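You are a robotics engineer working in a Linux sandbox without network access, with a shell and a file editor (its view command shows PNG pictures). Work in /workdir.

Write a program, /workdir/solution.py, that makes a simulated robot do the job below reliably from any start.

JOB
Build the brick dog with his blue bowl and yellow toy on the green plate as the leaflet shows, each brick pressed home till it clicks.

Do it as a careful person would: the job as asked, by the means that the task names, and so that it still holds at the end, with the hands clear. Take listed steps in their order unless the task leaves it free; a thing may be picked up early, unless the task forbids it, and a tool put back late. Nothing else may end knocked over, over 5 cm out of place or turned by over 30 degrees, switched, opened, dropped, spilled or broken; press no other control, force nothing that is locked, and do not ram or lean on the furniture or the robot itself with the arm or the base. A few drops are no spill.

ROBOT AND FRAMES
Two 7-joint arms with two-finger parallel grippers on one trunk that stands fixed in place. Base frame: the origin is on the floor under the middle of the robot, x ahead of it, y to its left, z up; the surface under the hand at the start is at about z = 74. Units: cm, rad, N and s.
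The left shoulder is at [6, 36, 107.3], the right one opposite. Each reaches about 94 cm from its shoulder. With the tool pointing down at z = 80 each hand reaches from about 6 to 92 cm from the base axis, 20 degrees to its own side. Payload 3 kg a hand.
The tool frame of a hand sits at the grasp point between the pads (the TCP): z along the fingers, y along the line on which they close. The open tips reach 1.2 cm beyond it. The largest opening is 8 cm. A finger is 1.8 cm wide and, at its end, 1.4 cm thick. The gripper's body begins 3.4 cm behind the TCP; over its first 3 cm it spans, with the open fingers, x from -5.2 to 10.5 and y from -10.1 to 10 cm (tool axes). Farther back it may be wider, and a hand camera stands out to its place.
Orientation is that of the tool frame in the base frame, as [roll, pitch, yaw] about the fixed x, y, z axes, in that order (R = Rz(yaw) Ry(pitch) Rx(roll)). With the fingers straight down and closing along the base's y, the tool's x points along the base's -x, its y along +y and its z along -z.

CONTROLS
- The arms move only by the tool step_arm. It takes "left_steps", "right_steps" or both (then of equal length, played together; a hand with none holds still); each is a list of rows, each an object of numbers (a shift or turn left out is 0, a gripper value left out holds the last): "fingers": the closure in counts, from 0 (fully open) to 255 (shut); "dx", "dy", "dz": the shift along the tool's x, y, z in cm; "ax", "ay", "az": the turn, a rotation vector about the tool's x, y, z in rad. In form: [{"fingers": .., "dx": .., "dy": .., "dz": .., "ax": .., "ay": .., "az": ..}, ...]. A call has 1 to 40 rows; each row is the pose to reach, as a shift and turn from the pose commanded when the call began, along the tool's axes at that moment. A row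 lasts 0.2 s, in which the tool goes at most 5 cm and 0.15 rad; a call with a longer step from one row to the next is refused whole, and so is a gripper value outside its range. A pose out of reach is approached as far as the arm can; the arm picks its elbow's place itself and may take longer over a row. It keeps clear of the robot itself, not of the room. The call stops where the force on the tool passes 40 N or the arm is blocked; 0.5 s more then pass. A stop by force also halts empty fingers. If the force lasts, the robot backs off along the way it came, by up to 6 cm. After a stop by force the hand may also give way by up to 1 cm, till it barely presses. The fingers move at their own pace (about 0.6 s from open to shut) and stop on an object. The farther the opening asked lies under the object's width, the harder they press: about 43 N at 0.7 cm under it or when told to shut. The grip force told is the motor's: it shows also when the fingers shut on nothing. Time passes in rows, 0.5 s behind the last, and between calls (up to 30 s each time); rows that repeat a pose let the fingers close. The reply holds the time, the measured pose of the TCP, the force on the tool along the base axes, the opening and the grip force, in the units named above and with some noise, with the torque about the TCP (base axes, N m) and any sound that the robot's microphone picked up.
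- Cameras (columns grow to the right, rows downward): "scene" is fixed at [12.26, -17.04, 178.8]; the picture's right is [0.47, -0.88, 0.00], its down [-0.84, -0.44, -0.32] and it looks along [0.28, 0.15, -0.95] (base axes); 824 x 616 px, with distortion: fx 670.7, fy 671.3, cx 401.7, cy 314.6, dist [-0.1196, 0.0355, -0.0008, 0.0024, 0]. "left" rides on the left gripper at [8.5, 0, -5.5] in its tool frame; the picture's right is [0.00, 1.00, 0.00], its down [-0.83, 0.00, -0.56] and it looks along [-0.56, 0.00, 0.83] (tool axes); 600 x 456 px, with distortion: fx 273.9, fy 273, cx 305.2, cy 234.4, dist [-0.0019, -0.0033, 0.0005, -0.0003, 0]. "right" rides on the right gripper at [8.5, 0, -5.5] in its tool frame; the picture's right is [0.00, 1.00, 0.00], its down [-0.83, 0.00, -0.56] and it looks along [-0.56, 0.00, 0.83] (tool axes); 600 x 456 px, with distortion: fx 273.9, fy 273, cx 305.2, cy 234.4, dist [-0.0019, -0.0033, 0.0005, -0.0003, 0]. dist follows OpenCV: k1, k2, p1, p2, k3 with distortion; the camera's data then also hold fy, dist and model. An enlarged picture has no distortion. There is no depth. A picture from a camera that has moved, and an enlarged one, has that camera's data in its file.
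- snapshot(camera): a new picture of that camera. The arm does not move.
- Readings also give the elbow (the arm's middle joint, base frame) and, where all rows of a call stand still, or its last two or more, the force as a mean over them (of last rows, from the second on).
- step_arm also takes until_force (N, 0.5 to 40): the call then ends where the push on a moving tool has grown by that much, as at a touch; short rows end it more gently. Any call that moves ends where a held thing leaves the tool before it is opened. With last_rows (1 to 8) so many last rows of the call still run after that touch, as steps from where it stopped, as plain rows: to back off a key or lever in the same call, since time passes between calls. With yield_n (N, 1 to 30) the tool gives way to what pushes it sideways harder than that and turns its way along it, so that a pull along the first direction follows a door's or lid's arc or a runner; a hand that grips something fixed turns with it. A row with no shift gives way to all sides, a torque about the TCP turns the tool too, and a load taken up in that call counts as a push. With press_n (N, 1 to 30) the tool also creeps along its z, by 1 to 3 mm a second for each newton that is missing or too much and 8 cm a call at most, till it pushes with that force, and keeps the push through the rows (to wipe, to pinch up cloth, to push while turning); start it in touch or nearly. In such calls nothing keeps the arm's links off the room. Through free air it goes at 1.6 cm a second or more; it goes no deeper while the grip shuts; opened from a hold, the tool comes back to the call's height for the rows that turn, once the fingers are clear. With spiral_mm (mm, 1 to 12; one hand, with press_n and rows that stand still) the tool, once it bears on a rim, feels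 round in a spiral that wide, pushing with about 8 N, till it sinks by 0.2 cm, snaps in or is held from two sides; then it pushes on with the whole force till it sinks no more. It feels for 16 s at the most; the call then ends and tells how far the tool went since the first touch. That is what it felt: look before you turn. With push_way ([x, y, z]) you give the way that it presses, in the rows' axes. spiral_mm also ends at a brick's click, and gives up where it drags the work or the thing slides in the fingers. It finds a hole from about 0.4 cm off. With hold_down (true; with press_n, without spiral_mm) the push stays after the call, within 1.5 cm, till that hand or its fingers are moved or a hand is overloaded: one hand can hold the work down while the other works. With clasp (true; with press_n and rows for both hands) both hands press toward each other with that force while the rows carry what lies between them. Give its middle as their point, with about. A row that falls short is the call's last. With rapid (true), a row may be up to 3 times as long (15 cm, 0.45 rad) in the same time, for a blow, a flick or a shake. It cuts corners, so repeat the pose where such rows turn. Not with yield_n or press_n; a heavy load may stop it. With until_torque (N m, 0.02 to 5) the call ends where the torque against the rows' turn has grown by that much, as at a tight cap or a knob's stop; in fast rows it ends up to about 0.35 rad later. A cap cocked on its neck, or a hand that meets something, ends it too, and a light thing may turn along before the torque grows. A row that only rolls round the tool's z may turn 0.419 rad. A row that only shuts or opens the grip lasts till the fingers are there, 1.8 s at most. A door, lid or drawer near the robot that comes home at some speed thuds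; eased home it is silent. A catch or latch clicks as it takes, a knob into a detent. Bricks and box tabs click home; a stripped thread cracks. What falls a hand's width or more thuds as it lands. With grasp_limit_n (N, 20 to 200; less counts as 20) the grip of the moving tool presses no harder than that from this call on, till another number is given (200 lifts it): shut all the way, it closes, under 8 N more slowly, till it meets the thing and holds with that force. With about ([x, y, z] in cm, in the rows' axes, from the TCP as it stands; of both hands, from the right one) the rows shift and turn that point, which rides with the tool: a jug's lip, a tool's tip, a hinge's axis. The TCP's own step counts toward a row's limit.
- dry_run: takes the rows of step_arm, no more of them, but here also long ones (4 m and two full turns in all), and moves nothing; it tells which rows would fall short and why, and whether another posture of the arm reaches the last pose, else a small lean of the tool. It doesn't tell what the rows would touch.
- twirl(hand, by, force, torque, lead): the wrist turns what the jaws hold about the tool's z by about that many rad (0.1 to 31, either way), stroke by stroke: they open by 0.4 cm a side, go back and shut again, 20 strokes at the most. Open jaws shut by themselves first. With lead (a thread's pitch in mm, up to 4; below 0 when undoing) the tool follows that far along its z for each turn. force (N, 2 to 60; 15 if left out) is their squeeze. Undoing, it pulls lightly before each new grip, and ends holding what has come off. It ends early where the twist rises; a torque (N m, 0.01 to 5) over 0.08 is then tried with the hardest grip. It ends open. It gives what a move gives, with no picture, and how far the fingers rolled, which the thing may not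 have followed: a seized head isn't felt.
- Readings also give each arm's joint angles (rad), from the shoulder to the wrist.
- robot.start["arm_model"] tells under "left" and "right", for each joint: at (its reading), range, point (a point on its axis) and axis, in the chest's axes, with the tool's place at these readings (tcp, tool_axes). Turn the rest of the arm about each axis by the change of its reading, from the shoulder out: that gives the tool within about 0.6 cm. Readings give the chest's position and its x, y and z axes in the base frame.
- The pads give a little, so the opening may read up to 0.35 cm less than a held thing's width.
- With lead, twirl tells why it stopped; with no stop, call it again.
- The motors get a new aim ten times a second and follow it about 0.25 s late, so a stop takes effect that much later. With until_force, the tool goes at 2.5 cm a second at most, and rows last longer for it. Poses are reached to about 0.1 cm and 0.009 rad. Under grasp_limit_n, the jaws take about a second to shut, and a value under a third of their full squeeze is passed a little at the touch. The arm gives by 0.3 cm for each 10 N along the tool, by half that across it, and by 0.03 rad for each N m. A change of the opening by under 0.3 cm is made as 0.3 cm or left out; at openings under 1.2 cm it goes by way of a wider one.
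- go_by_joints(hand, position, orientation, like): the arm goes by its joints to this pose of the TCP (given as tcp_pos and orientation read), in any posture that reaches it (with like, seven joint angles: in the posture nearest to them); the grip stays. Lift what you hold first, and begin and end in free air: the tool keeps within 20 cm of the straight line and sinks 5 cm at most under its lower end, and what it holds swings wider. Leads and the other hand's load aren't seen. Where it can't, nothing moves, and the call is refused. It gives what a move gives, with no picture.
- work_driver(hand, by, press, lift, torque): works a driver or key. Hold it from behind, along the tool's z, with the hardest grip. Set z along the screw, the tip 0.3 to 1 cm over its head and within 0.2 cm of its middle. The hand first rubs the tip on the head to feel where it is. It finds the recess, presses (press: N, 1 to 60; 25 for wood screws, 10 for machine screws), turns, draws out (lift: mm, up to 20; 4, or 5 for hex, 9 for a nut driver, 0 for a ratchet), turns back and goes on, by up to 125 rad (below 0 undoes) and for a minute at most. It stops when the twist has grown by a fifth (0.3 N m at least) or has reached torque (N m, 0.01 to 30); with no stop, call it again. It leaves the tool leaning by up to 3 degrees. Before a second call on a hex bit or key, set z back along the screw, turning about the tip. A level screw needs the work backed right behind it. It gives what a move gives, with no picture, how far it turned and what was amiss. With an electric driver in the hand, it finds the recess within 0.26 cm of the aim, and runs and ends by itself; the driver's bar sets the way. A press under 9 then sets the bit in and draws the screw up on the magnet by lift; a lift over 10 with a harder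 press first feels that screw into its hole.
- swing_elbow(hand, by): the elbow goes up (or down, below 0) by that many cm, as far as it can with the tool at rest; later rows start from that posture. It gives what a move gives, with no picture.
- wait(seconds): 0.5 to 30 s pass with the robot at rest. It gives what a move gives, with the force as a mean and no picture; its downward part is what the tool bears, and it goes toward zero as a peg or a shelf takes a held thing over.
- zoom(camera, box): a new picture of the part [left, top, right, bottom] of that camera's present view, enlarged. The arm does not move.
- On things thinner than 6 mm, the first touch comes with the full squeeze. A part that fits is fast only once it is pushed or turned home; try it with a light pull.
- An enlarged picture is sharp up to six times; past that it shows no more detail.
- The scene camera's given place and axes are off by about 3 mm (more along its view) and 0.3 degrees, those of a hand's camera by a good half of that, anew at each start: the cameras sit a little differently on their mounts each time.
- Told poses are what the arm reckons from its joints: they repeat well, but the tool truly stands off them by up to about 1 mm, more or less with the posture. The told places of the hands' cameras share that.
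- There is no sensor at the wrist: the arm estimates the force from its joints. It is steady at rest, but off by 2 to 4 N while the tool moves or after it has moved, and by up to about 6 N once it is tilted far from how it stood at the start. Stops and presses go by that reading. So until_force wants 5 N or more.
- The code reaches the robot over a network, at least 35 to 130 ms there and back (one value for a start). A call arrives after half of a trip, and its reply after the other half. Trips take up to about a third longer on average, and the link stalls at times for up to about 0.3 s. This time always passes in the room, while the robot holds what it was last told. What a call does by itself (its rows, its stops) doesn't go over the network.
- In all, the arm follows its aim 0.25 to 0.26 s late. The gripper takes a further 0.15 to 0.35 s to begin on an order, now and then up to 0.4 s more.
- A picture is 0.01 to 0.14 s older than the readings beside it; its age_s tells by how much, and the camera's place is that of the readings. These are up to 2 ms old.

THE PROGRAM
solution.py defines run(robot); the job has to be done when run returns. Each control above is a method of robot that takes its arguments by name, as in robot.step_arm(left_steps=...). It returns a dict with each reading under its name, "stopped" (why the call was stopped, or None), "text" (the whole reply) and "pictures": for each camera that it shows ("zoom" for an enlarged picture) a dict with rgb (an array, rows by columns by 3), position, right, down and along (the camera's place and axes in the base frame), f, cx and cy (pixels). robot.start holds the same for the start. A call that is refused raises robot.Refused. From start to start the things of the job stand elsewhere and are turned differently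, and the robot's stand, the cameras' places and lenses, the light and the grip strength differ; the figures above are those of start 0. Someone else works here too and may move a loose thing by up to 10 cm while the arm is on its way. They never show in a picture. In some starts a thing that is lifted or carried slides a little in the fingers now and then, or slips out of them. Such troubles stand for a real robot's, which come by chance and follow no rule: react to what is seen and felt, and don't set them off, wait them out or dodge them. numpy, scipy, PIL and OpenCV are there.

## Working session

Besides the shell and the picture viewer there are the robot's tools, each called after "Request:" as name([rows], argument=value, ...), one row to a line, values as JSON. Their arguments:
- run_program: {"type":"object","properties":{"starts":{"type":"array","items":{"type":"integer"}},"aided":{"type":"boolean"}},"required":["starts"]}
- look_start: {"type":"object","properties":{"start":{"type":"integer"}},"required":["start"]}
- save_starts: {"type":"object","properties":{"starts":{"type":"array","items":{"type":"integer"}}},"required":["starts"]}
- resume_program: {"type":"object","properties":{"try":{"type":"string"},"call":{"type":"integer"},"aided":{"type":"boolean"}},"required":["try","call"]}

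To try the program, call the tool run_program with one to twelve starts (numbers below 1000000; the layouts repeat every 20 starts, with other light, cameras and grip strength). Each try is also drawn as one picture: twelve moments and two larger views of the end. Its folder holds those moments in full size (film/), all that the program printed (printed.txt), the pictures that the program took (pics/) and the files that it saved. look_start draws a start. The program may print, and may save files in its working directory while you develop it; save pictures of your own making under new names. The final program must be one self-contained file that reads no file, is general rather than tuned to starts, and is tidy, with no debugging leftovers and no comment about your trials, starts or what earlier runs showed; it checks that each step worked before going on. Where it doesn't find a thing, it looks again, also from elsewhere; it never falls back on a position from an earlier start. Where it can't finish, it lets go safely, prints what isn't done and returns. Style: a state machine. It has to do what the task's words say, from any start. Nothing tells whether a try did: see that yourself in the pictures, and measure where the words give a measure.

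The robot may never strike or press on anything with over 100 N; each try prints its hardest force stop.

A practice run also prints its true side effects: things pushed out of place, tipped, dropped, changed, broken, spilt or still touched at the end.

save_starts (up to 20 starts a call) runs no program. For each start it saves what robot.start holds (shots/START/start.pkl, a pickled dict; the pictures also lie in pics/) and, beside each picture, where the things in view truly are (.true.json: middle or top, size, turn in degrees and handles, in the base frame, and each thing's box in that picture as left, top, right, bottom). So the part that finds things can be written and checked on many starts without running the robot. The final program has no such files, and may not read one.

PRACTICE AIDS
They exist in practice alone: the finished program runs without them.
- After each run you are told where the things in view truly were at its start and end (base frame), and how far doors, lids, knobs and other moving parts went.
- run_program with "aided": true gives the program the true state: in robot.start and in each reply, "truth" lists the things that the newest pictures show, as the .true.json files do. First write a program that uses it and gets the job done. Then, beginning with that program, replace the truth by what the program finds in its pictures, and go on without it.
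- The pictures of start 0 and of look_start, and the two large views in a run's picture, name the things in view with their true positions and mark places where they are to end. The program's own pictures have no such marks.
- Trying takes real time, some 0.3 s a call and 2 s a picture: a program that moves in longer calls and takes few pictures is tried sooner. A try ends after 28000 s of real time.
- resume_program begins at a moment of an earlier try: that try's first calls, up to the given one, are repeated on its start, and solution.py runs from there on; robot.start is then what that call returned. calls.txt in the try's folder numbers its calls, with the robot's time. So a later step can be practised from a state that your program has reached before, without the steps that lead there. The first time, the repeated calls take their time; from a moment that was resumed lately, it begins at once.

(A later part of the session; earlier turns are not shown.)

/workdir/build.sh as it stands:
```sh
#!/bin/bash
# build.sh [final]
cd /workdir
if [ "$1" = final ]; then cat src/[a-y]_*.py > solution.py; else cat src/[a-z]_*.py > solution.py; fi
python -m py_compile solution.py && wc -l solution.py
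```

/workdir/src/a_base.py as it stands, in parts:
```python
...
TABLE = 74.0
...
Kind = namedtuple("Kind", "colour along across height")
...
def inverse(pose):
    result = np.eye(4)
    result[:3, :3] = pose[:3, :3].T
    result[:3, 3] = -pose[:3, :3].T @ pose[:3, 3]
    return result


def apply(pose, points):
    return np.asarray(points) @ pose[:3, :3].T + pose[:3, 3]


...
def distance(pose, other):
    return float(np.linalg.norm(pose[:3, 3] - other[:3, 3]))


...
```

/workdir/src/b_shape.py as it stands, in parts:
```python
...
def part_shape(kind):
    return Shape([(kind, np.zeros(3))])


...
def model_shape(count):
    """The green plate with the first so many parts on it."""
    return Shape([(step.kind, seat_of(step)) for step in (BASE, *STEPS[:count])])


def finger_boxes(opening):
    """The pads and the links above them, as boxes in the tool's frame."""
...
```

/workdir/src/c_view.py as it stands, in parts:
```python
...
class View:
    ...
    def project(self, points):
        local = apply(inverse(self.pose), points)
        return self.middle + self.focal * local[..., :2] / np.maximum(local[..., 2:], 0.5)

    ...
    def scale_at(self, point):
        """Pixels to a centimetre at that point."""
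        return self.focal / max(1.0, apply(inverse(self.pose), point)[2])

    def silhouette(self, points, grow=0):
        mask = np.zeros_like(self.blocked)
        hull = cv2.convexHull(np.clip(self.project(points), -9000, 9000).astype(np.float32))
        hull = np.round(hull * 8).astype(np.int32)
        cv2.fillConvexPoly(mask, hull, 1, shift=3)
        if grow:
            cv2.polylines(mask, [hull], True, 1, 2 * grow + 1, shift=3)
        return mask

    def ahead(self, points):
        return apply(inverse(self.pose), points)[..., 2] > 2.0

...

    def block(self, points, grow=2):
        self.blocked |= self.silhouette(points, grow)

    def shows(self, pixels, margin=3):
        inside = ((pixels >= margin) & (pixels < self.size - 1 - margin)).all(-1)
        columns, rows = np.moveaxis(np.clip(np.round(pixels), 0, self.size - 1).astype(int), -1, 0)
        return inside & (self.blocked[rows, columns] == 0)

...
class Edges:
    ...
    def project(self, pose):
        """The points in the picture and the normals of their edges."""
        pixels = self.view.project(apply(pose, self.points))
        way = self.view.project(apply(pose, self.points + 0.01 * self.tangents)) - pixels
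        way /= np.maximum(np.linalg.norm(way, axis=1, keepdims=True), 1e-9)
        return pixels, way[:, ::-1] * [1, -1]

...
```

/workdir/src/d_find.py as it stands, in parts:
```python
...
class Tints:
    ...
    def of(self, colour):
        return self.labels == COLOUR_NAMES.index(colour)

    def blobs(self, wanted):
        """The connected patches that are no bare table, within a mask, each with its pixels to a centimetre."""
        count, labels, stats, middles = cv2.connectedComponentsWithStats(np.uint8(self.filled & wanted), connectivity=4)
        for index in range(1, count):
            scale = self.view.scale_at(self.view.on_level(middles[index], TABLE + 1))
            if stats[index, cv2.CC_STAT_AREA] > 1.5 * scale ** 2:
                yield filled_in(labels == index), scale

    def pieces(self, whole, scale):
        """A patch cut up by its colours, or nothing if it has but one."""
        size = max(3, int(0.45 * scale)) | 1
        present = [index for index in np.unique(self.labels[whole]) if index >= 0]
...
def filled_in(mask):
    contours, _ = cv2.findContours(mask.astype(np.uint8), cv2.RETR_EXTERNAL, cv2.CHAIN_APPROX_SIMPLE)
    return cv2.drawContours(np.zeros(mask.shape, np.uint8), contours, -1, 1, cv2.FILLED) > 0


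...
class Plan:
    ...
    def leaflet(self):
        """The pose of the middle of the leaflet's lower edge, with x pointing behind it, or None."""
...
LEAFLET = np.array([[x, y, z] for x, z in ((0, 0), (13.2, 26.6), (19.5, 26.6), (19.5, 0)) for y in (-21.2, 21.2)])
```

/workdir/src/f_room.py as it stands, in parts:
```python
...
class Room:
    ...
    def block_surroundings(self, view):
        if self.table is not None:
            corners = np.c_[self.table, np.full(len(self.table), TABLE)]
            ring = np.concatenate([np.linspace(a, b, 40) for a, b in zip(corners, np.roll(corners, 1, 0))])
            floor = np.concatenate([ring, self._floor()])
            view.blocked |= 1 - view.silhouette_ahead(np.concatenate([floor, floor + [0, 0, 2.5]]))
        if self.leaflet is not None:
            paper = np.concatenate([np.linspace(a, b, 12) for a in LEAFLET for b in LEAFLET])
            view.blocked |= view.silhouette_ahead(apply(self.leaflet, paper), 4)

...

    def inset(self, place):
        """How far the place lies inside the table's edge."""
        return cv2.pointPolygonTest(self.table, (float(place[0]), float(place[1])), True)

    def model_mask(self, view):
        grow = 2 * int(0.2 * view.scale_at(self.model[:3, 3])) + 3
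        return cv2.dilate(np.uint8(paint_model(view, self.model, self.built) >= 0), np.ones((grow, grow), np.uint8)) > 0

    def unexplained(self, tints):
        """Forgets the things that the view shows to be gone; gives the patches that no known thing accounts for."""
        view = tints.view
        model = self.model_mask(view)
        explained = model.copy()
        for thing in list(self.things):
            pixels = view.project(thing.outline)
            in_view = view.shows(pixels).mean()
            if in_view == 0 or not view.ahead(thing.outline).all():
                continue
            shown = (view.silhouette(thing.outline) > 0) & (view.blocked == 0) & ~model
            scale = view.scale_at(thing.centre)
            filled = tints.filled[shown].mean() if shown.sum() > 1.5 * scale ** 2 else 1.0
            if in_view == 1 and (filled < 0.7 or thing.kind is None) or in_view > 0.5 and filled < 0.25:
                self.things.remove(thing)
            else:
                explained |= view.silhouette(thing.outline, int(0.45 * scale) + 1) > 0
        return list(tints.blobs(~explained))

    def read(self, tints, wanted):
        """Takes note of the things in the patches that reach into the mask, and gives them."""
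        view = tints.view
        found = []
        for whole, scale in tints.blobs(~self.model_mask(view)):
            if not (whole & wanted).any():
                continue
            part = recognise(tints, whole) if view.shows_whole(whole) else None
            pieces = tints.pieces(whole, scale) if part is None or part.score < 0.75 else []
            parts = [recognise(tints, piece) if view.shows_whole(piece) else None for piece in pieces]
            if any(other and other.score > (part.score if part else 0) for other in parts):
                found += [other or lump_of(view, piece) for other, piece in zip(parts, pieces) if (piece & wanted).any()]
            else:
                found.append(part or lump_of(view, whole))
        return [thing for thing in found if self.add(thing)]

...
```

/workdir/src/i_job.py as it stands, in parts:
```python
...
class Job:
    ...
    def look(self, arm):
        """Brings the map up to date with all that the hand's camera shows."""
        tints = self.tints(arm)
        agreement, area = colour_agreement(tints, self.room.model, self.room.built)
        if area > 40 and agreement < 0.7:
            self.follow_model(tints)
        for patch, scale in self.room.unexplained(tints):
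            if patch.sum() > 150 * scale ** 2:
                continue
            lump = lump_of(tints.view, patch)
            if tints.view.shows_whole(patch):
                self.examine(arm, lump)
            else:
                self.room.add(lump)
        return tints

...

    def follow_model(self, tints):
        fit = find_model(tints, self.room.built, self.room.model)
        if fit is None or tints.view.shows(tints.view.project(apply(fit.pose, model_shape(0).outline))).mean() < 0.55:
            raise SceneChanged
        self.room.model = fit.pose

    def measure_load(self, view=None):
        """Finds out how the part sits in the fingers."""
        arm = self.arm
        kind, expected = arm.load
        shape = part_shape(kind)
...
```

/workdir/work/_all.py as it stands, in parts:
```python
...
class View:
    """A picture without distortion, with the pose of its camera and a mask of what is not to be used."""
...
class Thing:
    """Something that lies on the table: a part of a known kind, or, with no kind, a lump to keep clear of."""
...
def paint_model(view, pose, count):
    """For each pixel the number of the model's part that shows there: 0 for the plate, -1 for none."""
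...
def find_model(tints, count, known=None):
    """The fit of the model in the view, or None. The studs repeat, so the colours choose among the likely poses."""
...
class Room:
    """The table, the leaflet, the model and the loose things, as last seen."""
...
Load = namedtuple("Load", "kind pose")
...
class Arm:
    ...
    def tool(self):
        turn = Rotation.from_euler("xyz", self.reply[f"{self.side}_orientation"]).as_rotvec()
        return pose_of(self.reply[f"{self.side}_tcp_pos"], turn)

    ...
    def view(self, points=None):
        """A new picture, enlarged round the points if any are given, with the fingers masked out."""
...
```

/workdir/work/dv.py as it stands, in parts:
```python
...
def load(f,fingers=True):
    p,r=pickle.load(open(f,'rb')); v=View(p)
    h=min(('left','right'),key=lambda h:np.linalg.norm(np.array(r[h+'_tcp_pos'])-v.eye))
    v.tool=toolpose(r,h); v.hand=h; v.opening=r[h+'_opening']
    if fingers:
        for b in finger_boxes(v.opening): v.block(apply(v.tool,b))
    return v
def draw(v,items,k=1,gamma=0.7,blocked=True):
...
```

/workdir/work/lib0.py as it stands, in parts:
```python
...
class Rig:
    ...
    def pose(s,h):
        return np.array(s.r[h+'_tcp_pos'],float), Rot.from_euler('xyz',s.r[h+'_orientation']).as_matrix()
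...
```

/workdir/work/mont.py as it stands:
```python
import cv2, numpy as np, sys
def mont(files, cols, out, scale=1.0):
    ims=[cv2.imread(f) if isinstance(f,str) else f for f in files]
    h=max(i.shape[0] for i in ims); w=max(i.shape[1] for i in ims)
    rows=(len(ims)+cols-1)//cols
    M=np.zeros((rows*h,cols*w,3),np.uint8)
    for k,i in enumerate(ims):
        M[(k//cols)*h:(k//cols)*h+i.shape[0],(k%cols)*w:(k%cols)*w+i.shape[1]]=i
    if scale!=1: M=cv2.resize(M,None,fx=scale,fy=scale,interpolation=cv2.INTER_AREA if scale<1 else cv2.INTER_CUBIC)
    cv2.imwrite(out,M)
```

```bash
cd /workdir; python - <<'E'
p='src/f_room.py'; s=open(p).read()
a=s.index('        if self.table is not None:'); b=s.index('    def inset')
s=s[:a]+'''        """Masks out all that is off the table or behind the leaflet."""
        view.blocked |= 1 - view.silhouette_ahead(np.c_[self.table, np.full(len(self.table), TABLE)])
        if self.leaflet is not None:
            view.blocked |= view.silhouette_ahead(apply(self.leaflet, LEAFLET), 2)

'''+s[b:]
s=s.replace('''        model = self.model_mask(view)
''','''        model = self.model_mask(tints)
''').replace("~self.model_mask(view)","~self.model_mask(tints)")
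s=s.replace('''    def model_mask(self, view):
        grow = 2 * int(0.2 * view.scale_at(self.model[:3, 3])) + 3
        return cv2.dilate(np.uint8(paint_model(view, self.model, self.built) >= 0), np.ones((grow, grow), np.uint8)) > 0
''','''    def model_mask(self, tints):
        grow = 2 * int(0.2 * tints.view.scale_at(self.model[:3, 3])) + 3
        model = paint_model(tints.view, self.model, self.built) >= 0
        return cv2.dilate(np.uint8(model), np.ones((grow, grow), np.uint8)) > 0
''')
open(p,'w').write(s)
p='src/c_view.py'; s=open(p).read()
a=s.index('    def ahead('); b=s.index('    def block(')
s=s[:a]+'''    def depths(self, points):
        return apply(inverse(self.pose), points)[..., 2]

    def silhouette_ahead(self, corners, grow=0):
        """The silhouette of a convex body that may reach behind the camera."""
        depths = self.depths(corners) - 4.0
        ahead, behind = depths > 0, depths <= 0
        shares = depths[ahead, None] / (depths[ahead, None] - depths[behind])
        cuts = corners[ahead, None] + shares[..., None] * (corners[behind] - corners[ahead, None])
        points = np.concatenate([corners[ahead], cuts.reshape(-1, 3)])
        return self.silhouette(points, grow) if len(points) > 2 else np.zeros_like(self.blocked)

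'''+s[b:]
s=s.replace("-9000, 9000","-60000, 60000").replace("apply(inverse(self.pose), point)[2])","self.depths(point))")
open(p,'w').write(s)
p='src/f_room.py'; s=open(p).read()
s=s.replace("not view.ahead(thing.outline).all()","view.depths(thing.outline).min() < 2")
open(p,'w').write(s)
p='src/d_find.py'; s=open(p).read()
s=s.replace('''            if stats[index, cv2.CC_STAT_AREA] > 1.5 * scale ** 2:
                yield filled_in(labels == index), scale
''','''            if stats[index, cv2.CC_STAT_AREA] > 1.5 * scale ** 2:
                patch = filled_in(labels == index)
                thick = cv2.distanceTransform(np.pad(np.uint8(patch), 1), cv2.DIST_L2, 3).max() > 0.5 * scale + 0.5
                if thick and self.of("green")[patch].mean() < 0.5:
                    yield patch, scale
''')
open(p,'w').write(s)
p='src/i_job.py'; s=open(p).read()
s=s.replace('''            self.follow_model(tints)
        for patch''','''            self.follow_model(arm, tints)
        for patch''')
s=s.replace('''    def follow_model(self, tints):
        fit = find_model(tints, self.room.built, self.room.model)
        if fit is None or tints.view.shows(tints.view.project(apply(fit.pose, model_shape(0).outline))).mean() < 0.55:
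            raise SceneChanged
        self.room.model = fit.pose
''','''    def follow_model(self, arm, tints):
        """Finds the model anew in the hand's present view, enlarged if it is far off."""
        room = self.room
        outline = model_shape(room.built).outline
        fit = find_model(tints, room.built, room.model)
        if fit is not None and tints.view.scale_at(fit.pose[:3, 3]) < 11:
            tints = self.tints(arm, apply(fit.pose, outline * 1.15))
            fit = find_model(tints, room.built)
        if fit is None:
            raise SceneChanged
        if distance(fit.pose, room.model) > 1 and tints.view.shows(tints.view.project(apply(fit.pose, outline))).mean() < 0.55:
            raise SceneChanged
        room.model = fit.pose
''')
s=s.replace("self.follow_model(tints)","self.follow_model(arm, tints)")
s=s.replace('''        room.model = fit.pose
        for arm in self.arms:
            self.look(arm)
''','''        room.model = fit.pose
        nearest = min(self.arms, key=lambda arm: distance(arm.aim, room.model))
        self.follow_model(nearest, self.tints(nearest))
        for arm in self.arms:
            self.look(arm)
''')
open(p,'w').write(s)
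E
wc -l src/*; ./build.sh; cd work; python t6.py | cut -c1-250 | grep missing
```

```text
  137 src/a_base.py
  116 src/b_shape.py
  176 src/c_view.py
  261 src/d_find.py
   78 src/e_model.py
  112 src/f_room.py
  184 src/g_arm.py
  104 src/h_plan.py
  445 src/i_job.py
   57 src/z_dev.py
 1670 total
1670 solution.py
1 [0.05  0.02  0.041] 0.67 [  0.99 209.95] [7, 9, 12, 17] missing [] extra [] other [] 1.6
2 [ 0.002  0.405 -0.051] 0.66 [  0.98 201.13] [9, 10, 12, 15] missing [] extra [] other [] 1.6
4 [-0.057 -0.122  0.016] 0.56 [  0.98 174.35] [9, 9, 16, 13] missing ['yellow 2x2 brick', 'black 1x2 brick'] extra ['black 1x2 plate'] other [(None, [70.0, 2.0])] 1.5
7 [0.115 0.022 0.028] 0.56 [  0.98 173.63] [8, 9, 15, 16] missing [] extra [] other [] 1.4
9 [-0.006 -0.129  0.021] 0.58 [  0.98 172.95] [9, 9, 16, 14] missing [] extra [] other [] 1.4
10 [-0.682  0.466 -0.021] 0.47 [  0.97 163.18] [10, 4, 18, 14] missing ['red 2x2 plate'] extra [] other [(None, [30.0, -9.0])] 1.6
12 [-0.176 -0.208 -0.044] 0.49 [  0.98 163.79] [8, 10, 16, 17] missing [] extra [] other [] 1.6
14 [-0.145 -0.331 -0.026] 0.62 [  0.98 188.05] [6, 11, 12, 15] missing ['yellow 2x2 brick'] extra [] other [('yellow 2x2 brick', [33.0, -16.0])] 1.6
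16 [-0.109 -0.009  0.061] 0.64 [  0.99 188.26] [11, 10, 15, 16] missing [] extra [] other [] 1.4
19 [-0.007 -0.279  0.059] 0.6 [  0.99 171.71] [9, 7, 17, 16] missing [] extra [] other [] 1.4
```

Request:
run_program(starts=[1,7,12])

```text
start 1: the program ran to its end; ended at 512 s after 478 calls; force stops 0; side effects: none; picture: runs/010_start1/film.png
truly, at the start (base frame, cm): green base plate middle [41.7, -22.4, 74.5], turned -161.0 degrees; white two-by-two brick middle [57.0, -34.9, 75.2], turned -19.0 degrees; white two-by-two brick middle [57.0, -45.5, 75.2], turned -112.0 degrees; blue two-by-two brick middle [60.6, -19.3, 75.2], turned -25.0 degrees; yellow two-by-two brick middle [38.7, 7.7, 75.2], turned -64.0 degrees; brown two-by-eight building plate middle [68.1, -41.1, 74.5], turned -115.0 degrees; orange two-by-two building plate middle [56.4, -2.6, 74.5], turned -121.0 degrees; brown two-by-four brick middle [39.6, -52.9, 75.2], turned 131.0 degrees; white two-by-two brick middle [42.8, -39.8, 75.2], turned -97.0 degrees; brown two-by-two brick middle [45.4, -8.0, 75.2], turned -151.0 degrees; black two-by-two building plate middle [35.5, -9.4, 74.5], turned -112.0 degrees; red two-by-two building plate middle [44.6, -64.5, 74.5], turned 42.0 degrees; brown one-by-two brick middle [42.1, 14.1, 75.2], turned 147.0 degrees; beige two-by-three brick middle [64.7, 17.5, 75.2], turned -32.0 degrees; white one-by-two building plate middle [49.5, -47.9, 74.5], turned 5.0 degrees; black one-by-two building plate middle [58.6, 8.9, 74.5], turned -78.0 degrees
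truly, at the end (base frame, cm): green base plate middle [41.8, -22.5, 74.5], turned -161.0 degrees; white two-by-two brick middle [38.8, -23.6, 75.8], turned 19.0 degrees; white two-by-two brick middle [41.8, -22.5, 78.4], turned -71.0 degrees; blue two-by-two brick middle [35.3, -28.2, 75.8], turned -161.0 degrees; yellow two-by-two brick middle [33.2, -22.1, 75.8], turned 19.0 degrees; brown two-by-eight building plate middle [43.3, -22.0, 77.1], turned -161.0 degrees; orange two-by-two building plate middle [35.3, -28.2, 77.1], turned -161.0 degrees; brown two-by-four brick middle [46.4, -20.9, 78.4], turned -161.0 degrees; white two-by-two brick middle [47.9, -20.4, 75.8], turned -71.0 degrees; brown two-by-two brick middle [38.8, -23.6, 78.4], turned 109.0 degrees; black two-by-two building plate middle [44.8, -21.4, 79.7], turned -161.0 degrees; red two-by-two building plate middle [38.7, -23.6, 79.8], turned 110.0 degrees; brown one-by-two brick middle [48.6, -20.1, 80.3], turned 109.0 degrees; beige two-by-three brick middle [37.8, -23.9, 81.0], turned -160.0 degrees; white one-by-two building plate middle [48.6, -20.1, 81.6], turned -71.0 degrees; black one-by-two building plate middle [39.7, -8.9, 74.5], turned -90.0 degrees
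1 of 17: the white 2x2 brick is home.
2 of 17: the white 2x2 brick is home.
3 of 17: the yellow 2x2 brick is home.
4 of 17: the blue 2x2 brick is home.
5 of 17: the orange 2x2 plate is home.
6 of 17: the brown 2x8 plate is home.
7 of 17: the brown 2x4 brick is home.
8 of 17: the white 2x2 brick is home.
9 of 17: the brown 2x2 brick is home.
10 of 17: the black 2x2 plate is home.
The part has left the fingers.
11 of 17: the red 2x2 plate is home.
12 of 17: the brown 1x2 brick is home.
13 of 17: the beige 2x3 brick is home.
The part has left the fingers.
14 of 17: the white 1x2 plate is home.
Not done, since the black 1x2 plate does not click. Still to go on: black 1x2 plate, brown 2x2 brick, black 1x2 brick.

start 7: the program ran to its end; ended at 311 s after 324 calls; force stops 0; side effects: brick dog is still touched; picture: runs/010_start7/film.png
truly, at the start (base frame, cm): green base plate middle [57.2, -7.6, 74.5], turned 6.0 degrees; white two-by-two brick middle [59.5, -28.7, 75.2], turned -163.0 degrees; white two-by-two brick middle [53.9, -40.4, 75.2], turned 153.0 degrees; blue two-by-two brick middle [76.0, -29.0, 75.2], turned -78.0 degrees; yellow two-by-two brick middle [67.2, -22.7, 75.2], turned -5.0 degrees; brown two-by-eight building plate middle [61.3, -54.5, 74.5], turned 161.0 degrees; orange two-by-two building plate middle [68.6, -17.2, 74.5], turned -128.0 degrees; brown two-by-four brick middle [49.1, -34.3, 75.2], turned -165.0 degrees; white two-by-two brick middle [47.0, -18.7, 75.2], turned -14.0 degrees; brown two-by-two brick middle [53.5, 19.9, 75.2], turned 15.0 degrees; black two-by-two building plate middle [70.2, 24.7, 74.5], turned 11.0 degrees; red two-by-two building plate middle [44.2, -46.8, 74.5], turned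 -76.0 degrees; brown one-by-two brick middle [55.8, 30.9, 75.2], turned -165.0 degrees; beige two-by-three brick middle [66.6, 2.9, 75.2], turned 56.0 degrees; white one-by-two building plate middle [60.0, -17.1, 74.5], turned -175.0 degrees; black one-by-two building plate middle [43.9, 6.9, 74.5], turned 89.0 degrees
truly, at the end (base frame, cm): green base plate middle [58.4, -7.0, 74.5], turned 6.0 degrees; white two-by-two brick middle [55.3, -7.3, 75.8], turned -174.0 degrees; white two-by-two brick middle [58.4, -7.0, 78.4], turned -174.0 degrees; blue two-by-two brick middle [50.8, -11.0, 75.8], turned 96.0 degrees; yellow two-by-two brick middle [50.1, -4.6, 75.8], turned 6.0 degrees; brown two-by-eight building plate middle [60.0, -6.8, 77.1], turned -174.0 degrees; orange two-by-two building plate middle [50.8, -11.0, 77.1], turned -84.0 degrees; brown two-by-four brick middle [63.2, -6.4, 78.4], turned -174.0 degrees; white two-by-two brick middle [64.8, -6.3, 75.8], turned -84.0 degrees; brown two-by-two brick middle [53.5, 19.9, 75.2], turned 15.0 degrees; black two-by-two building plate middle [36.1, 54.0, 107.3], turned 90.0 degrees; red two-by-two building plate middle [44.2, -46.8, 74.5], turned -76.0 degrees; brown one-by-two brick middle [55.8, 30.9, 75.2], turned -165.0 degrees; beige two-by-three brick middle [66.6, 2.9, 75.2], turned 56.0 degrees; white one-by-two building plate middle [60.0, -17.1, 74.5], turned -175.0 degrees; black one-by-two building plate middle [43.9, 6.9, 74.5], turned 89.0 degrees
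1 of 17: the white 2x2 brick is home.
2 of 17: the white 2x2 brick is home.
3 of 17: the yellow 2x2 brick is home.
4 of 17: the blue 2x2 brick is home.
5 of 17: the orange 2x2 plate is home.
6 of 17: the brown 2x8 plate is home.
7 of 17: the brown 2x4 brick is home.
8 of 17: the white 2x2 brick is home.
9 of 17: the brown 2x2 brick is home.
Not done, since the black 2x2 plate does not click. Still to go on: black 2x2 plate, red 2x2 plate, brown 1x2 brick, beige 2x3 brick, white 1x2 plate, black 1x2 plate, brown 2x2 brick, black 1x2 brick.

start 12: the program ran to its end; ended at 713 s after 723 calls; force stops 0; side effects: none; picture: runs/010_start12/film.png
truly, at the start (base frame, cm): green base plate middle [63.0, -24.3, 74.5], turned 170.0 degrees; white two-by-two brick middle [45.4, -26.0, 75.2], turned -83.0 degrees; white two-by-two brick middle [65.0, -34.4, 75.2], turned 170.0 degrees; blue two-by-two brick middle [56.5, -36.4, 75.2], turned -119.0 degrees; yellow two-by-two brick middle [46.7, 20.9, 75.2], turned 101.0 degrees; brown two-by-eight building plate middle [41.0, -38.4, 74.5], turned 33.0 degrees; orange two-by-two building plate middle [56.5, 4.7, 74.5], turned 140.0 degrees; brown two-by-four brick middle [47.4, -58.6, 75.2], turned -92.0 degrees; white two-by-two brick middle [38.3, -14.1, 75.2], turned -153.0 degrees; brown two-by-two brick middle [66.2, -10.6, 75.2], turned -34.0 degrees; black two-by-two building plate middle [50.6, 1.3, 74.5], turned 153.0 degrees; red two-by-two building plate middle [71.8, -52.8, 74.5], turned 178.0 degrees; brown one-by-two brick middle [57.5, -3.2, 75.2], turned -125.0 degrees; beige two-by-three brick middle [40.2, 9.6, 75.2], turned -163.0 degrees; white one-by-two building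 plate middle [45.4, -11.4, 74.5], turned -113.0 degrees; black one-by-two building plate middle [60.9, 15.6, 74.5], turned -123.0 degrees
truly, at the end (base frame, cm): green base plate middle [65.0, -24.3, 74.5], turned 171.0 degrees; white two-by-two brick middle [65.0, -24.3, 78.4], turned -99.0 degrees; white two-by-two brick middle [71.3, -25.3, 75.8], turned 81.0 degrees; blue two-by-two brick middle [56.6, -26.1, 75.8], turned -10.0 degrees; yellow two-by-two brick middle [57.7, -19.8, 75.8], turned 171.0 degrees; brown two-by-eight building plate middle [66.6, -24.5, 77.1], turned -9.0 degrees; orange two-by-two building plate middle [56.6, -26.1, 77.1], turned -99.0 degrees; brown two-by-four brick middle [69.8, -25.1, 78.4], turned -9.0 degrees; white two-by-two brick middle [61.9, -23.7, 75.8], turned 171.0 degrees; brown two-by-two brick middle [61.9, -23.7, 78.4], turned -9.0 degrees; black two-by-two building plate middle [68.2, -24.8, 79.7], turned 81.0 degrees; red two-by-two building plate middle [61.9, -23.7, 79.7], turned 171.0 degrees; brown one-by-two brick middle [72.1, -25.4, 80.3], turned -99.0 degrees; beige two-by-three brick middle [61.1, -23.6, 80.9], turned 171.0 degrees; white one-by-two building plate middle [72.2, -25.4, 81.6], turned -99.0 degrees; black one-by-two building plate middle [59.5, -23.4, 82.2], turned 81.0 degrees
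1 of 17: the white 2x2 brick is home.
2 of 17: the white 2x2 brick is home.
3 of 17: the yellow 2x2 brick is home.
4 of 17: the blue 2x2 brick is home.
5 of 17: the orange 2x2 plate is home.
6 of 17: the brown 2x8 plate is home.
7 of 17: the brown 2x4 brick is home.
8 of 17: the white 2x2 brick is home.
9 of 17: the brown 2x2 brick is home.
10 of 17: the black 2x2 plate is home.
11 of 17: the red 2x2 plate is home.
12 of 17: the brown 1x2 brick is home.
13 of 17: the beige 2x3 brick is home.
14 of 17: the white 1x2 plate is home.
15 of 17: the black 1x2 plate is home.
16 of 17: the brown 2x2 brick is home.
Not done, since too many tries. Still to go on: black 1x2 brick.
```

```bash
cd /workdir; sed -n '/CHOOSE 1 /,/CHOOSE 2 /p' runs/010_start7/log.txt | cut -c1-190; for s in 1 7 12; do echo; grep -E "seated off" runs/010_start$s/log.txt | cut -c26- | tr '\n' ';'; done
```

```text
  43.9 CHOOSE 1 white 2x2 brick
  43.9     plan right white 2x2 brick cost 0.1 ready True cpu 0.1
  43.9 APPROACH 1 white 2x2 brick
  46.1     r 7 rows -> [ 59.76 -28.75  82.85] h17 err mm[-0.1 -0.5  0.2] mrad[ 2 -2 -4] F [-0.6, 0.8, -1.2] o 4.79    
  46.1     pic v038_1_APPROACH
  46.1     pic v039_1_APPROACH_z
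  46.1     + white 2x2 brick [59.48 -28.72 73.96 y16.9] 0.97  
  46.1 GRASP 1 white 2x2 brick
  47.5     r 3 rows -> [ 59.48 -28.72  78.85] h17 err mm[-0.3 -0.3 -0.6] mrad[ 4 -2 -2] F [-0.8, 0.4, -0.9] o 4.79    
  49.4     r 7 rows -> [ 59.48 -28.72  75.85] h17 err mm[-0.6  0.3  0. ] mrad[ 4 -2 -2] F [0.1, 0.8, -0.3] o 4.79    until
  51.1     r 1 rows -> [ 59.49 -28.71  75.85] h17 err mm[-0.2  0.5 -0. ] mrad[-2  2 -4] F [-0.2, -0.2, -0.1] o 3.1    
  52.4     r 4 rows -> [ 59.48 -28.72  79.85] h17 err mm[ 0.1 -0.1 -0.4] mrad[-2  2 -4] F [-0.1, -0.2, -1.1] o 3.1    
  52.4     pic v040_1_GRASP_z
  52.4     load mm[-0.7 -0.8  0.2] mrad[ 1 -2 -1] sup 0.94 in hand [ 0.07 -0.08  1.83]
  52.4 CARRY 1 white 2x2 brick
  54.5     r 7 rows -> [54.1  -7.83 82.43] h6 err mm[-0.3  0.9 -0.6] mrad[-1  2 -5] F [0.5, -1.9, -0.1] o 3.1    
  54.5     pic v041_1_CARRY
  54.5     model [57.23 -7.60 73.94 y-173.9] mm[-0.   0.1 -0.2] mrad[-1  0  0] sup 0.91
  54.5     found ('[57.23 -7.60 73.94 y-173.9]', 'agree 1.00 area 143')
  54.5     correction mm[-0.   0.4 -0.5] mrad[0 0 0]
  54.5 ALIGN 1 white 2x2 brick
  54.5     pic v042_1_ALIGN_z
  54.5     load mm[-0.   0.   0.3] mrad[ 0 -1 -1] sup 0.92 in hand [ 0.07 -0.08  1.8 ]
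  56.2     r 4 rows -> [54.11 -7.85 79.48] h6 err mm[-0.3 -0.4  0.6] mrad[0 1 4] F [-1.1, -0.1, 0.1] o 3.1    
  57.7     r 5 rows -> [54.11 -7.85 77.48] h6 err mm[-0.3 -0.7 -2.9] mrad[0 0 4] F [-2.3, -1.3, 5.4] o 3.06    until
  57.7     pic v043_1_ALIGN
  57.7     pic v044_1_ALIGN_z
  57.7     load mm[ 0.3 -0.1  0.1] mrad[0 1 0] sup 0.49 in hand [ 0.04 -0.09  1.79]
  57.7     model [57.27 -7.58 74.04 y-173.9] mm[-0.4 -0.2  1. ] mrad[-2  2  0] sup 0.86
  57.7 PRESS 1 white 2x2 brick
  59.2     r 4 rows -> [54.11 -7.82 77.17] h6 err mm[-0.9 -0.1 -3.3] mrad[1 2 5] F [-2.3, -2.6, 7.7] o 3.06    
  61.9     r 10 rows -> [54.11 -7.82 75.96] h6 err mm[ -1.6   0.6 -12.2] mrad[ -3 -11   0] F [0.0, -0.7, -0.2] o 3.06 click stopped in row 10 (right hand): the force on the tool changed by a
  62.8     r 2 rows -> [54.27 -7.75 77.18] h6 err mm[ 0.  -0.1 -0. ] mrad[0 0 0] F [-0.3, -0.3, -0.7] o 3.06    
  62.8     pic v045_1_PRESS_z
  62.8     seated off aim mm[-1.6  0.5 -7.1] mrad[ -3 -11   0]
  63.8     r 1 rows -> [54.27 -7.75 77.18] h6 err mm[ 0.1 -0.2  0.1] mrad[0 2 0] F [-0.5, -0.8, -0.9] o 4.03    
  65.1     r 4 rows -> [54.26 -7.76 84.17] h6 err mm[-0.2  0.  -0.5] mrad[0 0 0] F [0.1, 0.4, -1.4] o 4.03    
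  65.1 VERIFY 1 white 2x2 brick
  65.1     pic v046_2_VERIFY
  65.1     model [57.37 -7.44 73.98 y-174.1] mm[-1.2 -1.2 -0.7] mrad[ 2 -2 -3] sup 0.86
  65.1     found ('[57.37 -7.44 73.98 y-174.1]', 'agree 0.99 area 187')
  65.1 CHOOSE 2 yellow 2x2 brick

 mm[-0.4 -0.  -0.3] mrad[-1 -2  0]; mm[-0.3  0.2 -0. ] mrad[ 3 -1 -3]; mm[ 0.2  0.2 -0.5] mrad[-1  1 -5]; mm[-0.1 -0.1 -0.2] mrad[ 2 -2  6]; mm[-0.3  0.1 -0. ] mrad[-3 -2 -1]; mm[-1.4 -0.  -0.1] mrad[ 4 -3  0]; mm[-0.7 -0.1 -0.2] mrad[ 0 -5 -2]; mm[ 0.1 -0.2 -0.4] mrad[0 1 3]; mm[ 0.2 -0.1 -0.4] mrad[ 0 -1 -2]; mm[0.  0.1 0.1] mrad[-1 -4  2]; mm[-0.1 -0.5 -0.3] mrad[ 2 -3 -2]; mm[-0.3  0.  -0.3] mrad[0 3 0]; mm[ 0.5  1.  -0.2] mrad[-3  0 -3]; mm[-0.3 -0.1 -0.1] mrad[1 0 0];
 mm[-0.8  0.5 -0.6] mrad[ 0 -3 -6]; mm[-1.6  0.5 -7.1] mrad[ -3 -11   0]; mm[-0.1 -0.4 -0.5] mrad[ 1 -2 -2]; mm[ 1.2 -0.3 -3.4] mrad[ 0  2 -4]; mm[ 0.5  0.  -0.1] mrad[-1  1 -3]; mm[ 1.  -0.5 -0.7] mrad[1 1 1]; mm[-1.6  1.1 -0.2] mrad[-2 -5 -5]; mm[-1.1  0.3 -0.2] mrad[ 1 -2  1]; mm[-0.4  0.3 -0.6] mrad[-1 -1  0];
 mm[-1.4  0.1 -0.1] mrad[-1 -4  3]; mm[-1.1  0.5  0. ] mrad[1 2 1]; mm[-0.8 -0.9  0.3] mrad[ 1 -1 -3]; mm[ 0.6 -0.2  0.5] mrad[1 0 3]; mm[ 0.3 -0.6  0.9] mrad[0 3 1]; mm[-1.6  0.7  0.1] mrad[-5 -4 -2]; mm[-1.   0.1  0. ] mrad[-3 -6  2]; mm[-0.6  0.2  0.2] mrad[-1 -1  2]; mm[-0.7  0.6 -0.1] mrad[-4 -1 -2]; mm[-0.8  0.   0.5] mrad[-1 -5  0]; mm[-0.7  0.2 -0.1] mrad[-1 -2 -2]; mm[-1.1  0.4  0.3] mrad[-1 -3 -4]; mm[-0.8  0.2 -0. ] mrad[-2 -5  0]; mm[-1.1  0.1 -0.4] mrad[ 2 -1 -2]; mm[ 0.6 -1.4 -3. ] mrad[-1 -7  0]; mm[ 1.1 -0.6  0.3] mrad[ 0  1 -2];
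```

```bash
cd /workdir; for s in 1 7 12; do echo; echo == $s; grep -E "^ *[0-9.]+ [A-Z]" runs/010_start$s/log.txt | awk '{printf "%s%s ", ($2=="CHOOSE"?"\n"$3":":""), substr($2,1,2)}' | awk -F: '{if($1==p) printf " | %s",$2; else printf "\n%s",$0; p=$1}' | grep -v ":CH AP GR CA AL PR VE $" | cut -c1-200; done
```

```text
== 1

SU 
2:CH AP GR CA AL PR AL PR VE 
10:CH AP GR CA SE  | CH AP GR CA AL PR VE 
12:CH AP  | CH AP GR CA AL PR VE 
13:CH AP GR CA SE  | CH AP GR CA AL PR VE 
14:CH AP GR CA AL PR AL PR AL PR AL PR AL PR AL PR GI 

== 7

SU 
4:CH AP  | CH SE  | CH AP GR CA AL PR VE 
6:CH AP GR CA AL PR AL PR VE 
9:CH AP GR CA AL PR AL PR AL PR AL PR AL PR AL PR GI 

== 12

SU 
3:CH AP GR CA AL PR AL PR VE 
10:CH AP GR CA AL PR AL PR VE 
12:CH AP GR CA AL PR AL PR VE 
13:CH AP GR AP GR AP GR AP GR CA AL PR VE 
14:CH AP GR CA AL PR AL PR VE 
15:CH AP GR CA AL PR AL PR AL PR AL PR AL PR AL PR VE 
16:CH AP  | CH SE SE SE SE SE  | CH AP  | CH SE SE  | CH AP  | CH SE SE  | CH AP  | CH SE SE SE  | CH AP  | CH SE SE  | CH AP  | CH SE SE SE  | CH AP  | CH SE SE  | CH AP  | CH SE SE  | CH AP  | CH SE
```

```bash
cd /workdir/work; cat >> dv.py <<'E'
def kindof(t): return t and Kind(*t)
def loadv(pat,blockload=False):
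    f=sorted(glob.glob('/workdir/runs/'+pat+'*.pkl'))[0]
    d=pickle.load(open(f,'rb')); rgb=cv2.imread(f[:-4]+'.png')[...,::-1]; T=d['told']
    v=View(dict(rgb=rgb,f=d['f'],cx=d['middle'][0],cy=d['middle'][1],right=T[:3,0],down=T[:3,1],along=T[:3,2],position=T[:3,3]),d['correction'])
    v.tool=d['tool'];v.d=d;v.name=f.split('/')[-2][4:]+' '+f.split('/')[-1][:-4]
    for b in finger_boxes(d['opening']): v.block(apply(v.tool,b))
    v.load=d['load'] and Load(Kind(*d['load'][0]),d['load'][1])
    R=v.room=Room();R.table,R.leaflet,R.model,R.built=d['table'],d['leaflet'],d['model'],d['built']
    R.things=[Thing(kindof(k),p,o) for k,p,o in d['things']]
    if blockload and v.load: v.block(apply(v.tool@v.load.pose,part_shape(v.load.kind).outline),int(0.15*v.scale_at(v.tool[:3,3]))+1)
    return v
def show(pats,cols=3,scale=1,over=True,gamma=.6,out='m0.png'):
    ims=[]
    for p in pats:
        v=loadv(p);items=[]
        if over and v.load: items.append((part_shape(v.load.kind),v.tool@v.load.pose))
        im=draw(v,items,gamma=gamma,blocked=False);cv2.putText(im,v.name,(4,16),0,.55,(0,255,255),1,cv2.LINE_AA);ims.append(im)
    mont(ims,cols,'/workdir/work/'+out,scale)
E
cat > sh.py <<'E'
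# usage: sh.py cols scale run:n,n,n ...
from dv import *
pats=[f'{a.split(":")[0]}/v{int(n):03d}_' for a in sys.argv[3:] for n in a.split(':')[1].split(',')]
show(pats,int(sys.argv[1]),float(sys.argv[2]))
E
grep -A22 "ALIGN 9" ../runs/010_start7/log.txt | head -24 | cut -c1-170;  grep -B12 -A8 "ALIGN 14" ../runs/010_start1/log.txt | head -22 | cut -c1-170; python sh.py 2 1 010_start7:42,44,45,46
```

```text
 258.4 ALIGN 9 black 2x2 plate
 258.4     pic v122_9_ALIGN_z
 258.4     load mm[0.8 0.2 0.5] mrad[0 0 0] sup 0.60 in hand [-0.14 -0.01  1.28]
 260.0     l 4 rows -> [61.68 -6.44 83.78] h-174 err mm[0.1 0.1 0.1] mrad[-3  0 -1] F [0.7, 1.1, 1.3] o 3.1    
 261.5     l 5 rows -> [61.68 -6.44 81.78] h-174 err mm[-0.1  0.3  0.1] mrad[-3  0 -1] F [-1.8, -1.1, 2.8] o 3.1    until
 261.5     pic v123_9_ALIGN
 261.5     pic v124_9_ALIGN_z
 261.5     load mm[-0.  -0.   0.2] mrad[0 0 0] sup 0.55 in hand [-0.13 -0.02  1.26]
 261.5     model [58.42 -6.85 74.18 y-173.5] mm[-0.4  0.5 -1. ] mrad[ 0 -3  1] sup 0.82
 261.5 PRESS 9 black 2x2 plate
 263.1     l 4 rows -> [61.74 -6.48 81.26] h-174 err mm[-0.8 -0.3  0.1] mrad[-3  3 -1] F [0.1, -0.3, 1.7] o 3.1    
 265.6     l 10 rows -> [61.74 -6.48 80.05] h-174 err mm[ 0.5  0.7 -8.2] mrad[-1  3 -1] F [-2.4, 2.2, 13.5] o 3.1    until
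 266.6     l 2 rows -> [61.8  -6.55 80.87] h-173 err mm[ 0.1  0.  -0.1] mrad[-2  0  0] F [1.0, -0.4, -0.2] o 3.1    
 267.9     l 4 rows -> [61.74 -6.48 81.66] h-174 err mm[0.2 0.1 0.2] mrad[ 4 -2 -1] F [-0.5, 0.7, -0.3] o 3.1    
 267.9 ALIGN 9 black 2x2 plate
 267.9     pic v125_9_ALIGN_z
 267.9     load mm[-0.7  1.6  0.7] mrad[ 0 -1  0] sup 0.88 in hand [-0.07  0.15  1.2 ]
 268.7     l 1 rows -> [61.66 -6.33 81.59] h-174 err mm[-0.1  0.2 -0.3] mrad[ 4 -3 -1] F [1.5, 0.6, -0.6] o 3.1    until
 268.7     pic v126_9_ALIGN
 268.7     pic v127_9_ALIGN_z
 268.7     load mm[-0.5 -0.   0.3] mrad[0 0 0] sup 0.83 in hand [-0.02  0.15  1.17]
 268.7     model [58.46 -6.84 74.18 y-173.5] mm[-0.4 -0.   0. ] mrad[0 0 0] sup 0.80
 268.7 PRESS 9 black 2x2 plate
 270.3     l 4 rows -> [61.65 -6.33 81.16] h-174 err mm[-0.  -0.1 -0.1] mrad[-3  2  0] F [-0.6, 1.3, 2.6] o 3.1    
 439.5     l 1 rows -> [58.7   9.03 75.33] h12 err mm[-0.  -0.1  0. ] mrad[-1  2  2] F [-0.9, 0.8, 0.7] o 3.1    
 440.9     l 4 rows -> [58.69  9.03 79.34] h12 err mm[-0.2  0.2  0. ] mrad[1 0 2] F [-0.5, 1.3, -0.5] o 3.1    
 440.9     pic v180_14_GRASP_z
 440.9     load mm[-0.2  1.1  0.2] mrad[0 0 1] sup 0.76 in hand [0.02 0.11 1.32]
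 440.9 CARRY 14 black 1x2 plate
 447.2     l 24 rows -> [ 36.29 -24.12  89.02] h-161 err mm[ 0.1 -0.1  0.2] mrad[ 0  2 -5] F [-0.4, 0.5, 0.7] o 3.1    
 447.2     pic v181_14_CARRY
 447.2     model [41.77 -22.46 74.01 y-161.0] mm[-0.9  0.7 -0.1] mrad[ 1 -1  5] sup 0.80
 447.2     model [44.79 -21.42 74.03 y19.0] mm[ 0.4 -0.5  0.3] mrad[-1  0 -3] sup 0.66
 447.2     model [44.79 -21.42 74.03 y-161.1] mm[-0.4  0.5  0.3] mrad[ 1 -1 -3] sup 0.58
 447.2     found ('[41.77 -22.46 74.01 y-161.0]', 'agree 0.94 area 161')
 447.2     correction mm[ 0.1 -0.   0.2] mrad[1 0 0]
 447.2 ALIGN 14 black 1x2 plate
 447.2     pic v182_14_ALIGN_z
 447.2     load mm[-0.4  0.2  0.2] mrad[0 0 0] sup 0.76 in hand [0.06 0.13 1.3 ]
 449.3     l 4 rows -> [ 36.37 -24.17  86.1 ] h-161 err mm[-0.3 -0.1 -0.2] mrad[3 3 0] F [-0.3, 1.2, 1.2] o 3.1    
 450.9     l 5 rows -> [ 36.37 -24.17  84.1 ] h-161 err mm[ 0.6  0.3 -0. ] mrad[3 3 0] F [0.6, 2.0, -0.1] o 3.1    until
 450.9     pic v183_14_ALIGN
 450.9     pic v184_14_ALIGN_z
 450.9     load mm[-0.2  0.   0.3] mrad[0 0 0] sup 0.70 in hand [0.08 0.13 1.27]
 450.9     model [41.80 -22.49 74.02 y-161.0] mm[-0.2  0.3  0. ] mrad[0 0 1] sup 0.79
 450.9 PRESS 14 black 1x2 plate
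```

View /workdir/work/m0.png

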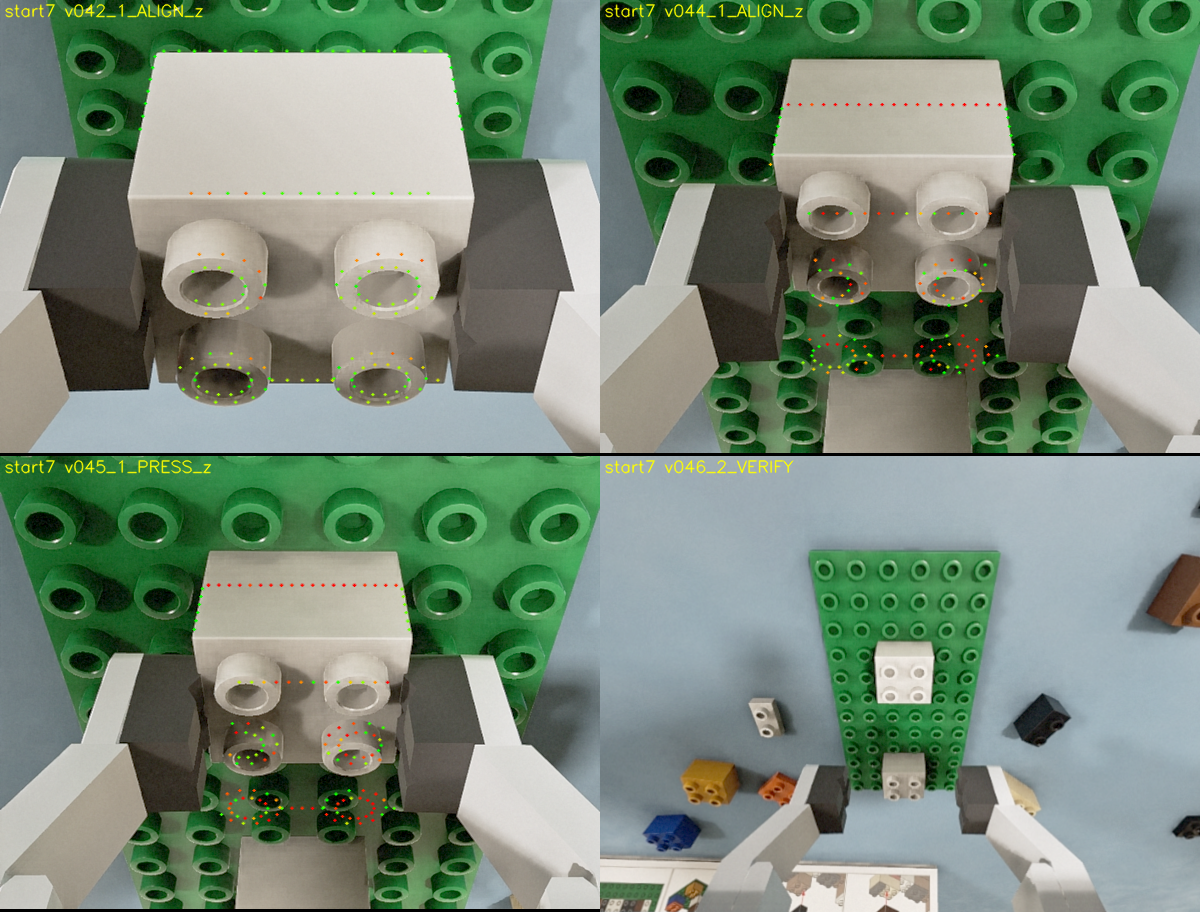

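```bash
cd /workdir/work; sed -n '/268.7 PRESS 9/,$p' ../runs/010_start7/log.txt | grep -v "pic\|ALIGN\| 1 rows" | head -24 | cut -c1-150; echo; sed -n '/450.9 PRESS 14/,$p' ../runs/010_start1/log.txt | grep -v "pic\|ALIGN\| 1 rows" | head -17 | cut -c1-150; python sh.py 3 .75 010_start7:120,127,130 010_start1:180,184,187
```

```text
 268.7 PRESS 9 black 2x2 plate
 270.3     l 4 rows -> [61.65 -6.33 81.16] h-174 err mm[-0.  -0.1 -0.1] mrad[-3  2  0] F [-0.6, 1.3, 2.6] o 3.1    
 272.8     l 10 rows -> [61.65 -6.33 79.95] h-174 err mm[ 0.6  0.6 -9.2] mrad[-3  2  0] F [-3.4, 4.5, 18.3] o 3.1    until
 273.8     l 2 rows -> [61.72 -6.38 80.87] h-174 err mm[ 0.2 -0.2 -0. ] mrad[0 0 0] F [0.5, 1.0, 1.9] o 3.1    
 275.1     l 4 rows -> [61.65 -6.33 81.56] h-174 err mm[ 0.  -0.2  0.2] mrad[-3  2  0] F [-1.7, -0.6, 1.0] o 3.1    
 275.1     load mm[-0.3  0.1  0.3] mrad[ 0 -1  0] sup 0.84 in hand [0.01 0.15 1.14]
 275.9     load mm[-0.3 -0.   0.2] mrad[ 0 -1  0] sup 0.80 in hand [0.04 0.15 1.12]
 275.9     model [58.47 -6.86 74.19 y-173.5] mm[-0.1  0.1  0.1] mrad[0 0 0] sup 0.81
 275.9 PRESS 9 black 2x2 plate
 277.5     l 4 rows -> [61.6  -6.35 81.13] h-173 err mm[-0.2  0.3  0.4] mrad[-3  1  1] F [0.0, -0.4, 3.2] o 3.1    
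 279.8     l 9 rows -> [61.6  -6.35 79.92] h-173 err mm[ 0.2  0.7 -9.1] mrad[-3  2  1] F [-3.7, 3.2, 19.3] o 3.1    until
 280.8     l 2 rows -> [61.63 -6.41 80.83] h-174 err mm[ 0.1  0.  -0.1] mrad[ 0 -1  0] F [0.2, 0.1, 3.6] o 3.1    
 282.1     l 4 rows -> [61.6  -6.35 81.53] h-173 err mm[-0.3  0.  -0.6] mrad[-3  1  1] F [-0.4, -1.4, 0.5] o 3.1    
 282.1     load mm[ 0.  -0.   0.1] mrad[0 0 0] sup 0.87 in hand [0.04 0.15 1.12]
 282.9     load mm[-0.1 -0.   0. ] mrad[0 0 0] sup 0.83 in hand [0.04 0.15 1.12]
 282.9     model [58.48 -6.85 74.18 y-173.5] mm[-0.1 -0.  -0.1] mrad[0 1 0] sup 0.82
 282.9 PRESS 9 black 2x2 plate
 284.5     l 4 rows -> [61.6  -6.35 81.11] h-174 err mm[-0.2 -0.3  0. ] mrad[-3  0  0] F [-1.7, -0.1, 0.3] o 3.1    
 287.0     l 10 rows -> [61.6  -6.35 79.9 ] h-174 err mm[ 1.4  1.2 -9.3] mrad[-1  1  0] F [-2.6, 2.9, 16.3] o 3.1    until
 288.0     l 2 rows -> [61.75 -6.45 80.83] h-174 err mm[ 0.1 -0.1 -0.1] mrad[ 3 -5  0] F [1.1, 1.0, 1.3] o 3.1    
 289.3     l 4 rows -> [61.6  -6.35 81.51] h-174 err mm[ 0.3 -0.1  0.2] mrad[ 2 -4  0] F [-0.8, -0.3, 1.0] o 3.1    
 289.3     load mm[-0.2  0.   0.1] mrad[ 0 -1  1] sup 0.86 in hand [0.06 0.15 1.11]
 290.1     load mm[ 0.2  0.  -0.1] mrad[0 0 0] sup 0.80 in hand [0.04 0.15 1.12]
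 290.1     model [58.58 -6.93 74.17 y-173.5] mm[-1.   0.9 -0.1] mrad[ 0  0 -1] sup 0.81

 450.9 PRESS 14 black 1x2 plate
 452.8     l 4 rows -> [ 36.39 -24.21  83.67] h-161 err mm[ 0.1  0.3 -0. ] mrad[3 3 2] F [0.6, 2.4, -1.3] o 3.1    
 455.2     l 9 rows -> [ 36.39 -24.21  82.59] h-161 err mm[-0.5  1.3 -7.6] mrad[-1  1  2] F [-3.5, 5.5, 16.0] o 3.1 pop   until
 456.2     l 2 rows -> [ 36.38 -24.35  83.35] h-161 err mm[ 0.1 -0.1 -0.1] mrad[1 2 0] F [-0.3, 2.3, 0.8] o 3.1    
 457.7     l 4 rows -> [ 36.39 -24.21  84.07] h-161 err mm[-0.1 -0.3 -0.1] mrad[0 3 2] F [0.5, 0.9, -0.5] o 3.1    
 457.7     load mm[-0.1  0.   0.1] mrad[0 0 0] sup 0.72 in hand [0.1  0.13 1.26]
 458.7     load mm[-0.1 -0.   0.1] mrad[0 0 0] sup 0.72 in hand [0.11 0.13 1.25]
 458.7     model [41.80 -22.50 74.03 y-160.9] mm[0.  0.2 0.1] mrad[-2  1  0] sup 0.74
 458.7 PRESS 14 black 1x2 plate
 460.6     l 4 rows -> [ 36.37 -24.25  83.66] h-161 err mm[ 0.3 -0.   0.6] mrad[-1  2  1] F [1.4, 1.1, 0.7] o 3.1    
 463.0     l 9 rows -> [ 36.37 -24.25  82.58] h-161 err mm[-0.6  1.1 -7.4] mrad[-2  0  1] F [-2.9, 3.9, 14.1] o 3.1 pop   until
 464.1     l 2 rows -> [ 36.35 -24.38  83.32] h-161 err mm[ 0.1  0.  -0.2] mrad[1 2 0] F [0.0, 1.0, 0.7] o 3.1    
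 465.5     l 4 rows -> [ 36.37 -24.25  84.06] h-161 err mm[ 0.1 -0.1  0.2] mrad[-1  2  1] F [-0.5, -1.0, -0.3] o 3.1    
 465.5     load mm[-0.1  0.   0. ] mrad[0 0 0] sup 0.76 in hand [0.11 0.14 1.25]
 466.5     load mm[-0.  -0.   0.1] mrad[0 0 0] sup 0.68 in hand [0.12 0.14 1.24]
 466.5     model [41.81 -22.54 74.05 y-160.9] mm[0.  0.4 0.2] mrad[0 0 1] sup 0.72
 466.5 PRESS 14 black 1x2 plate
```

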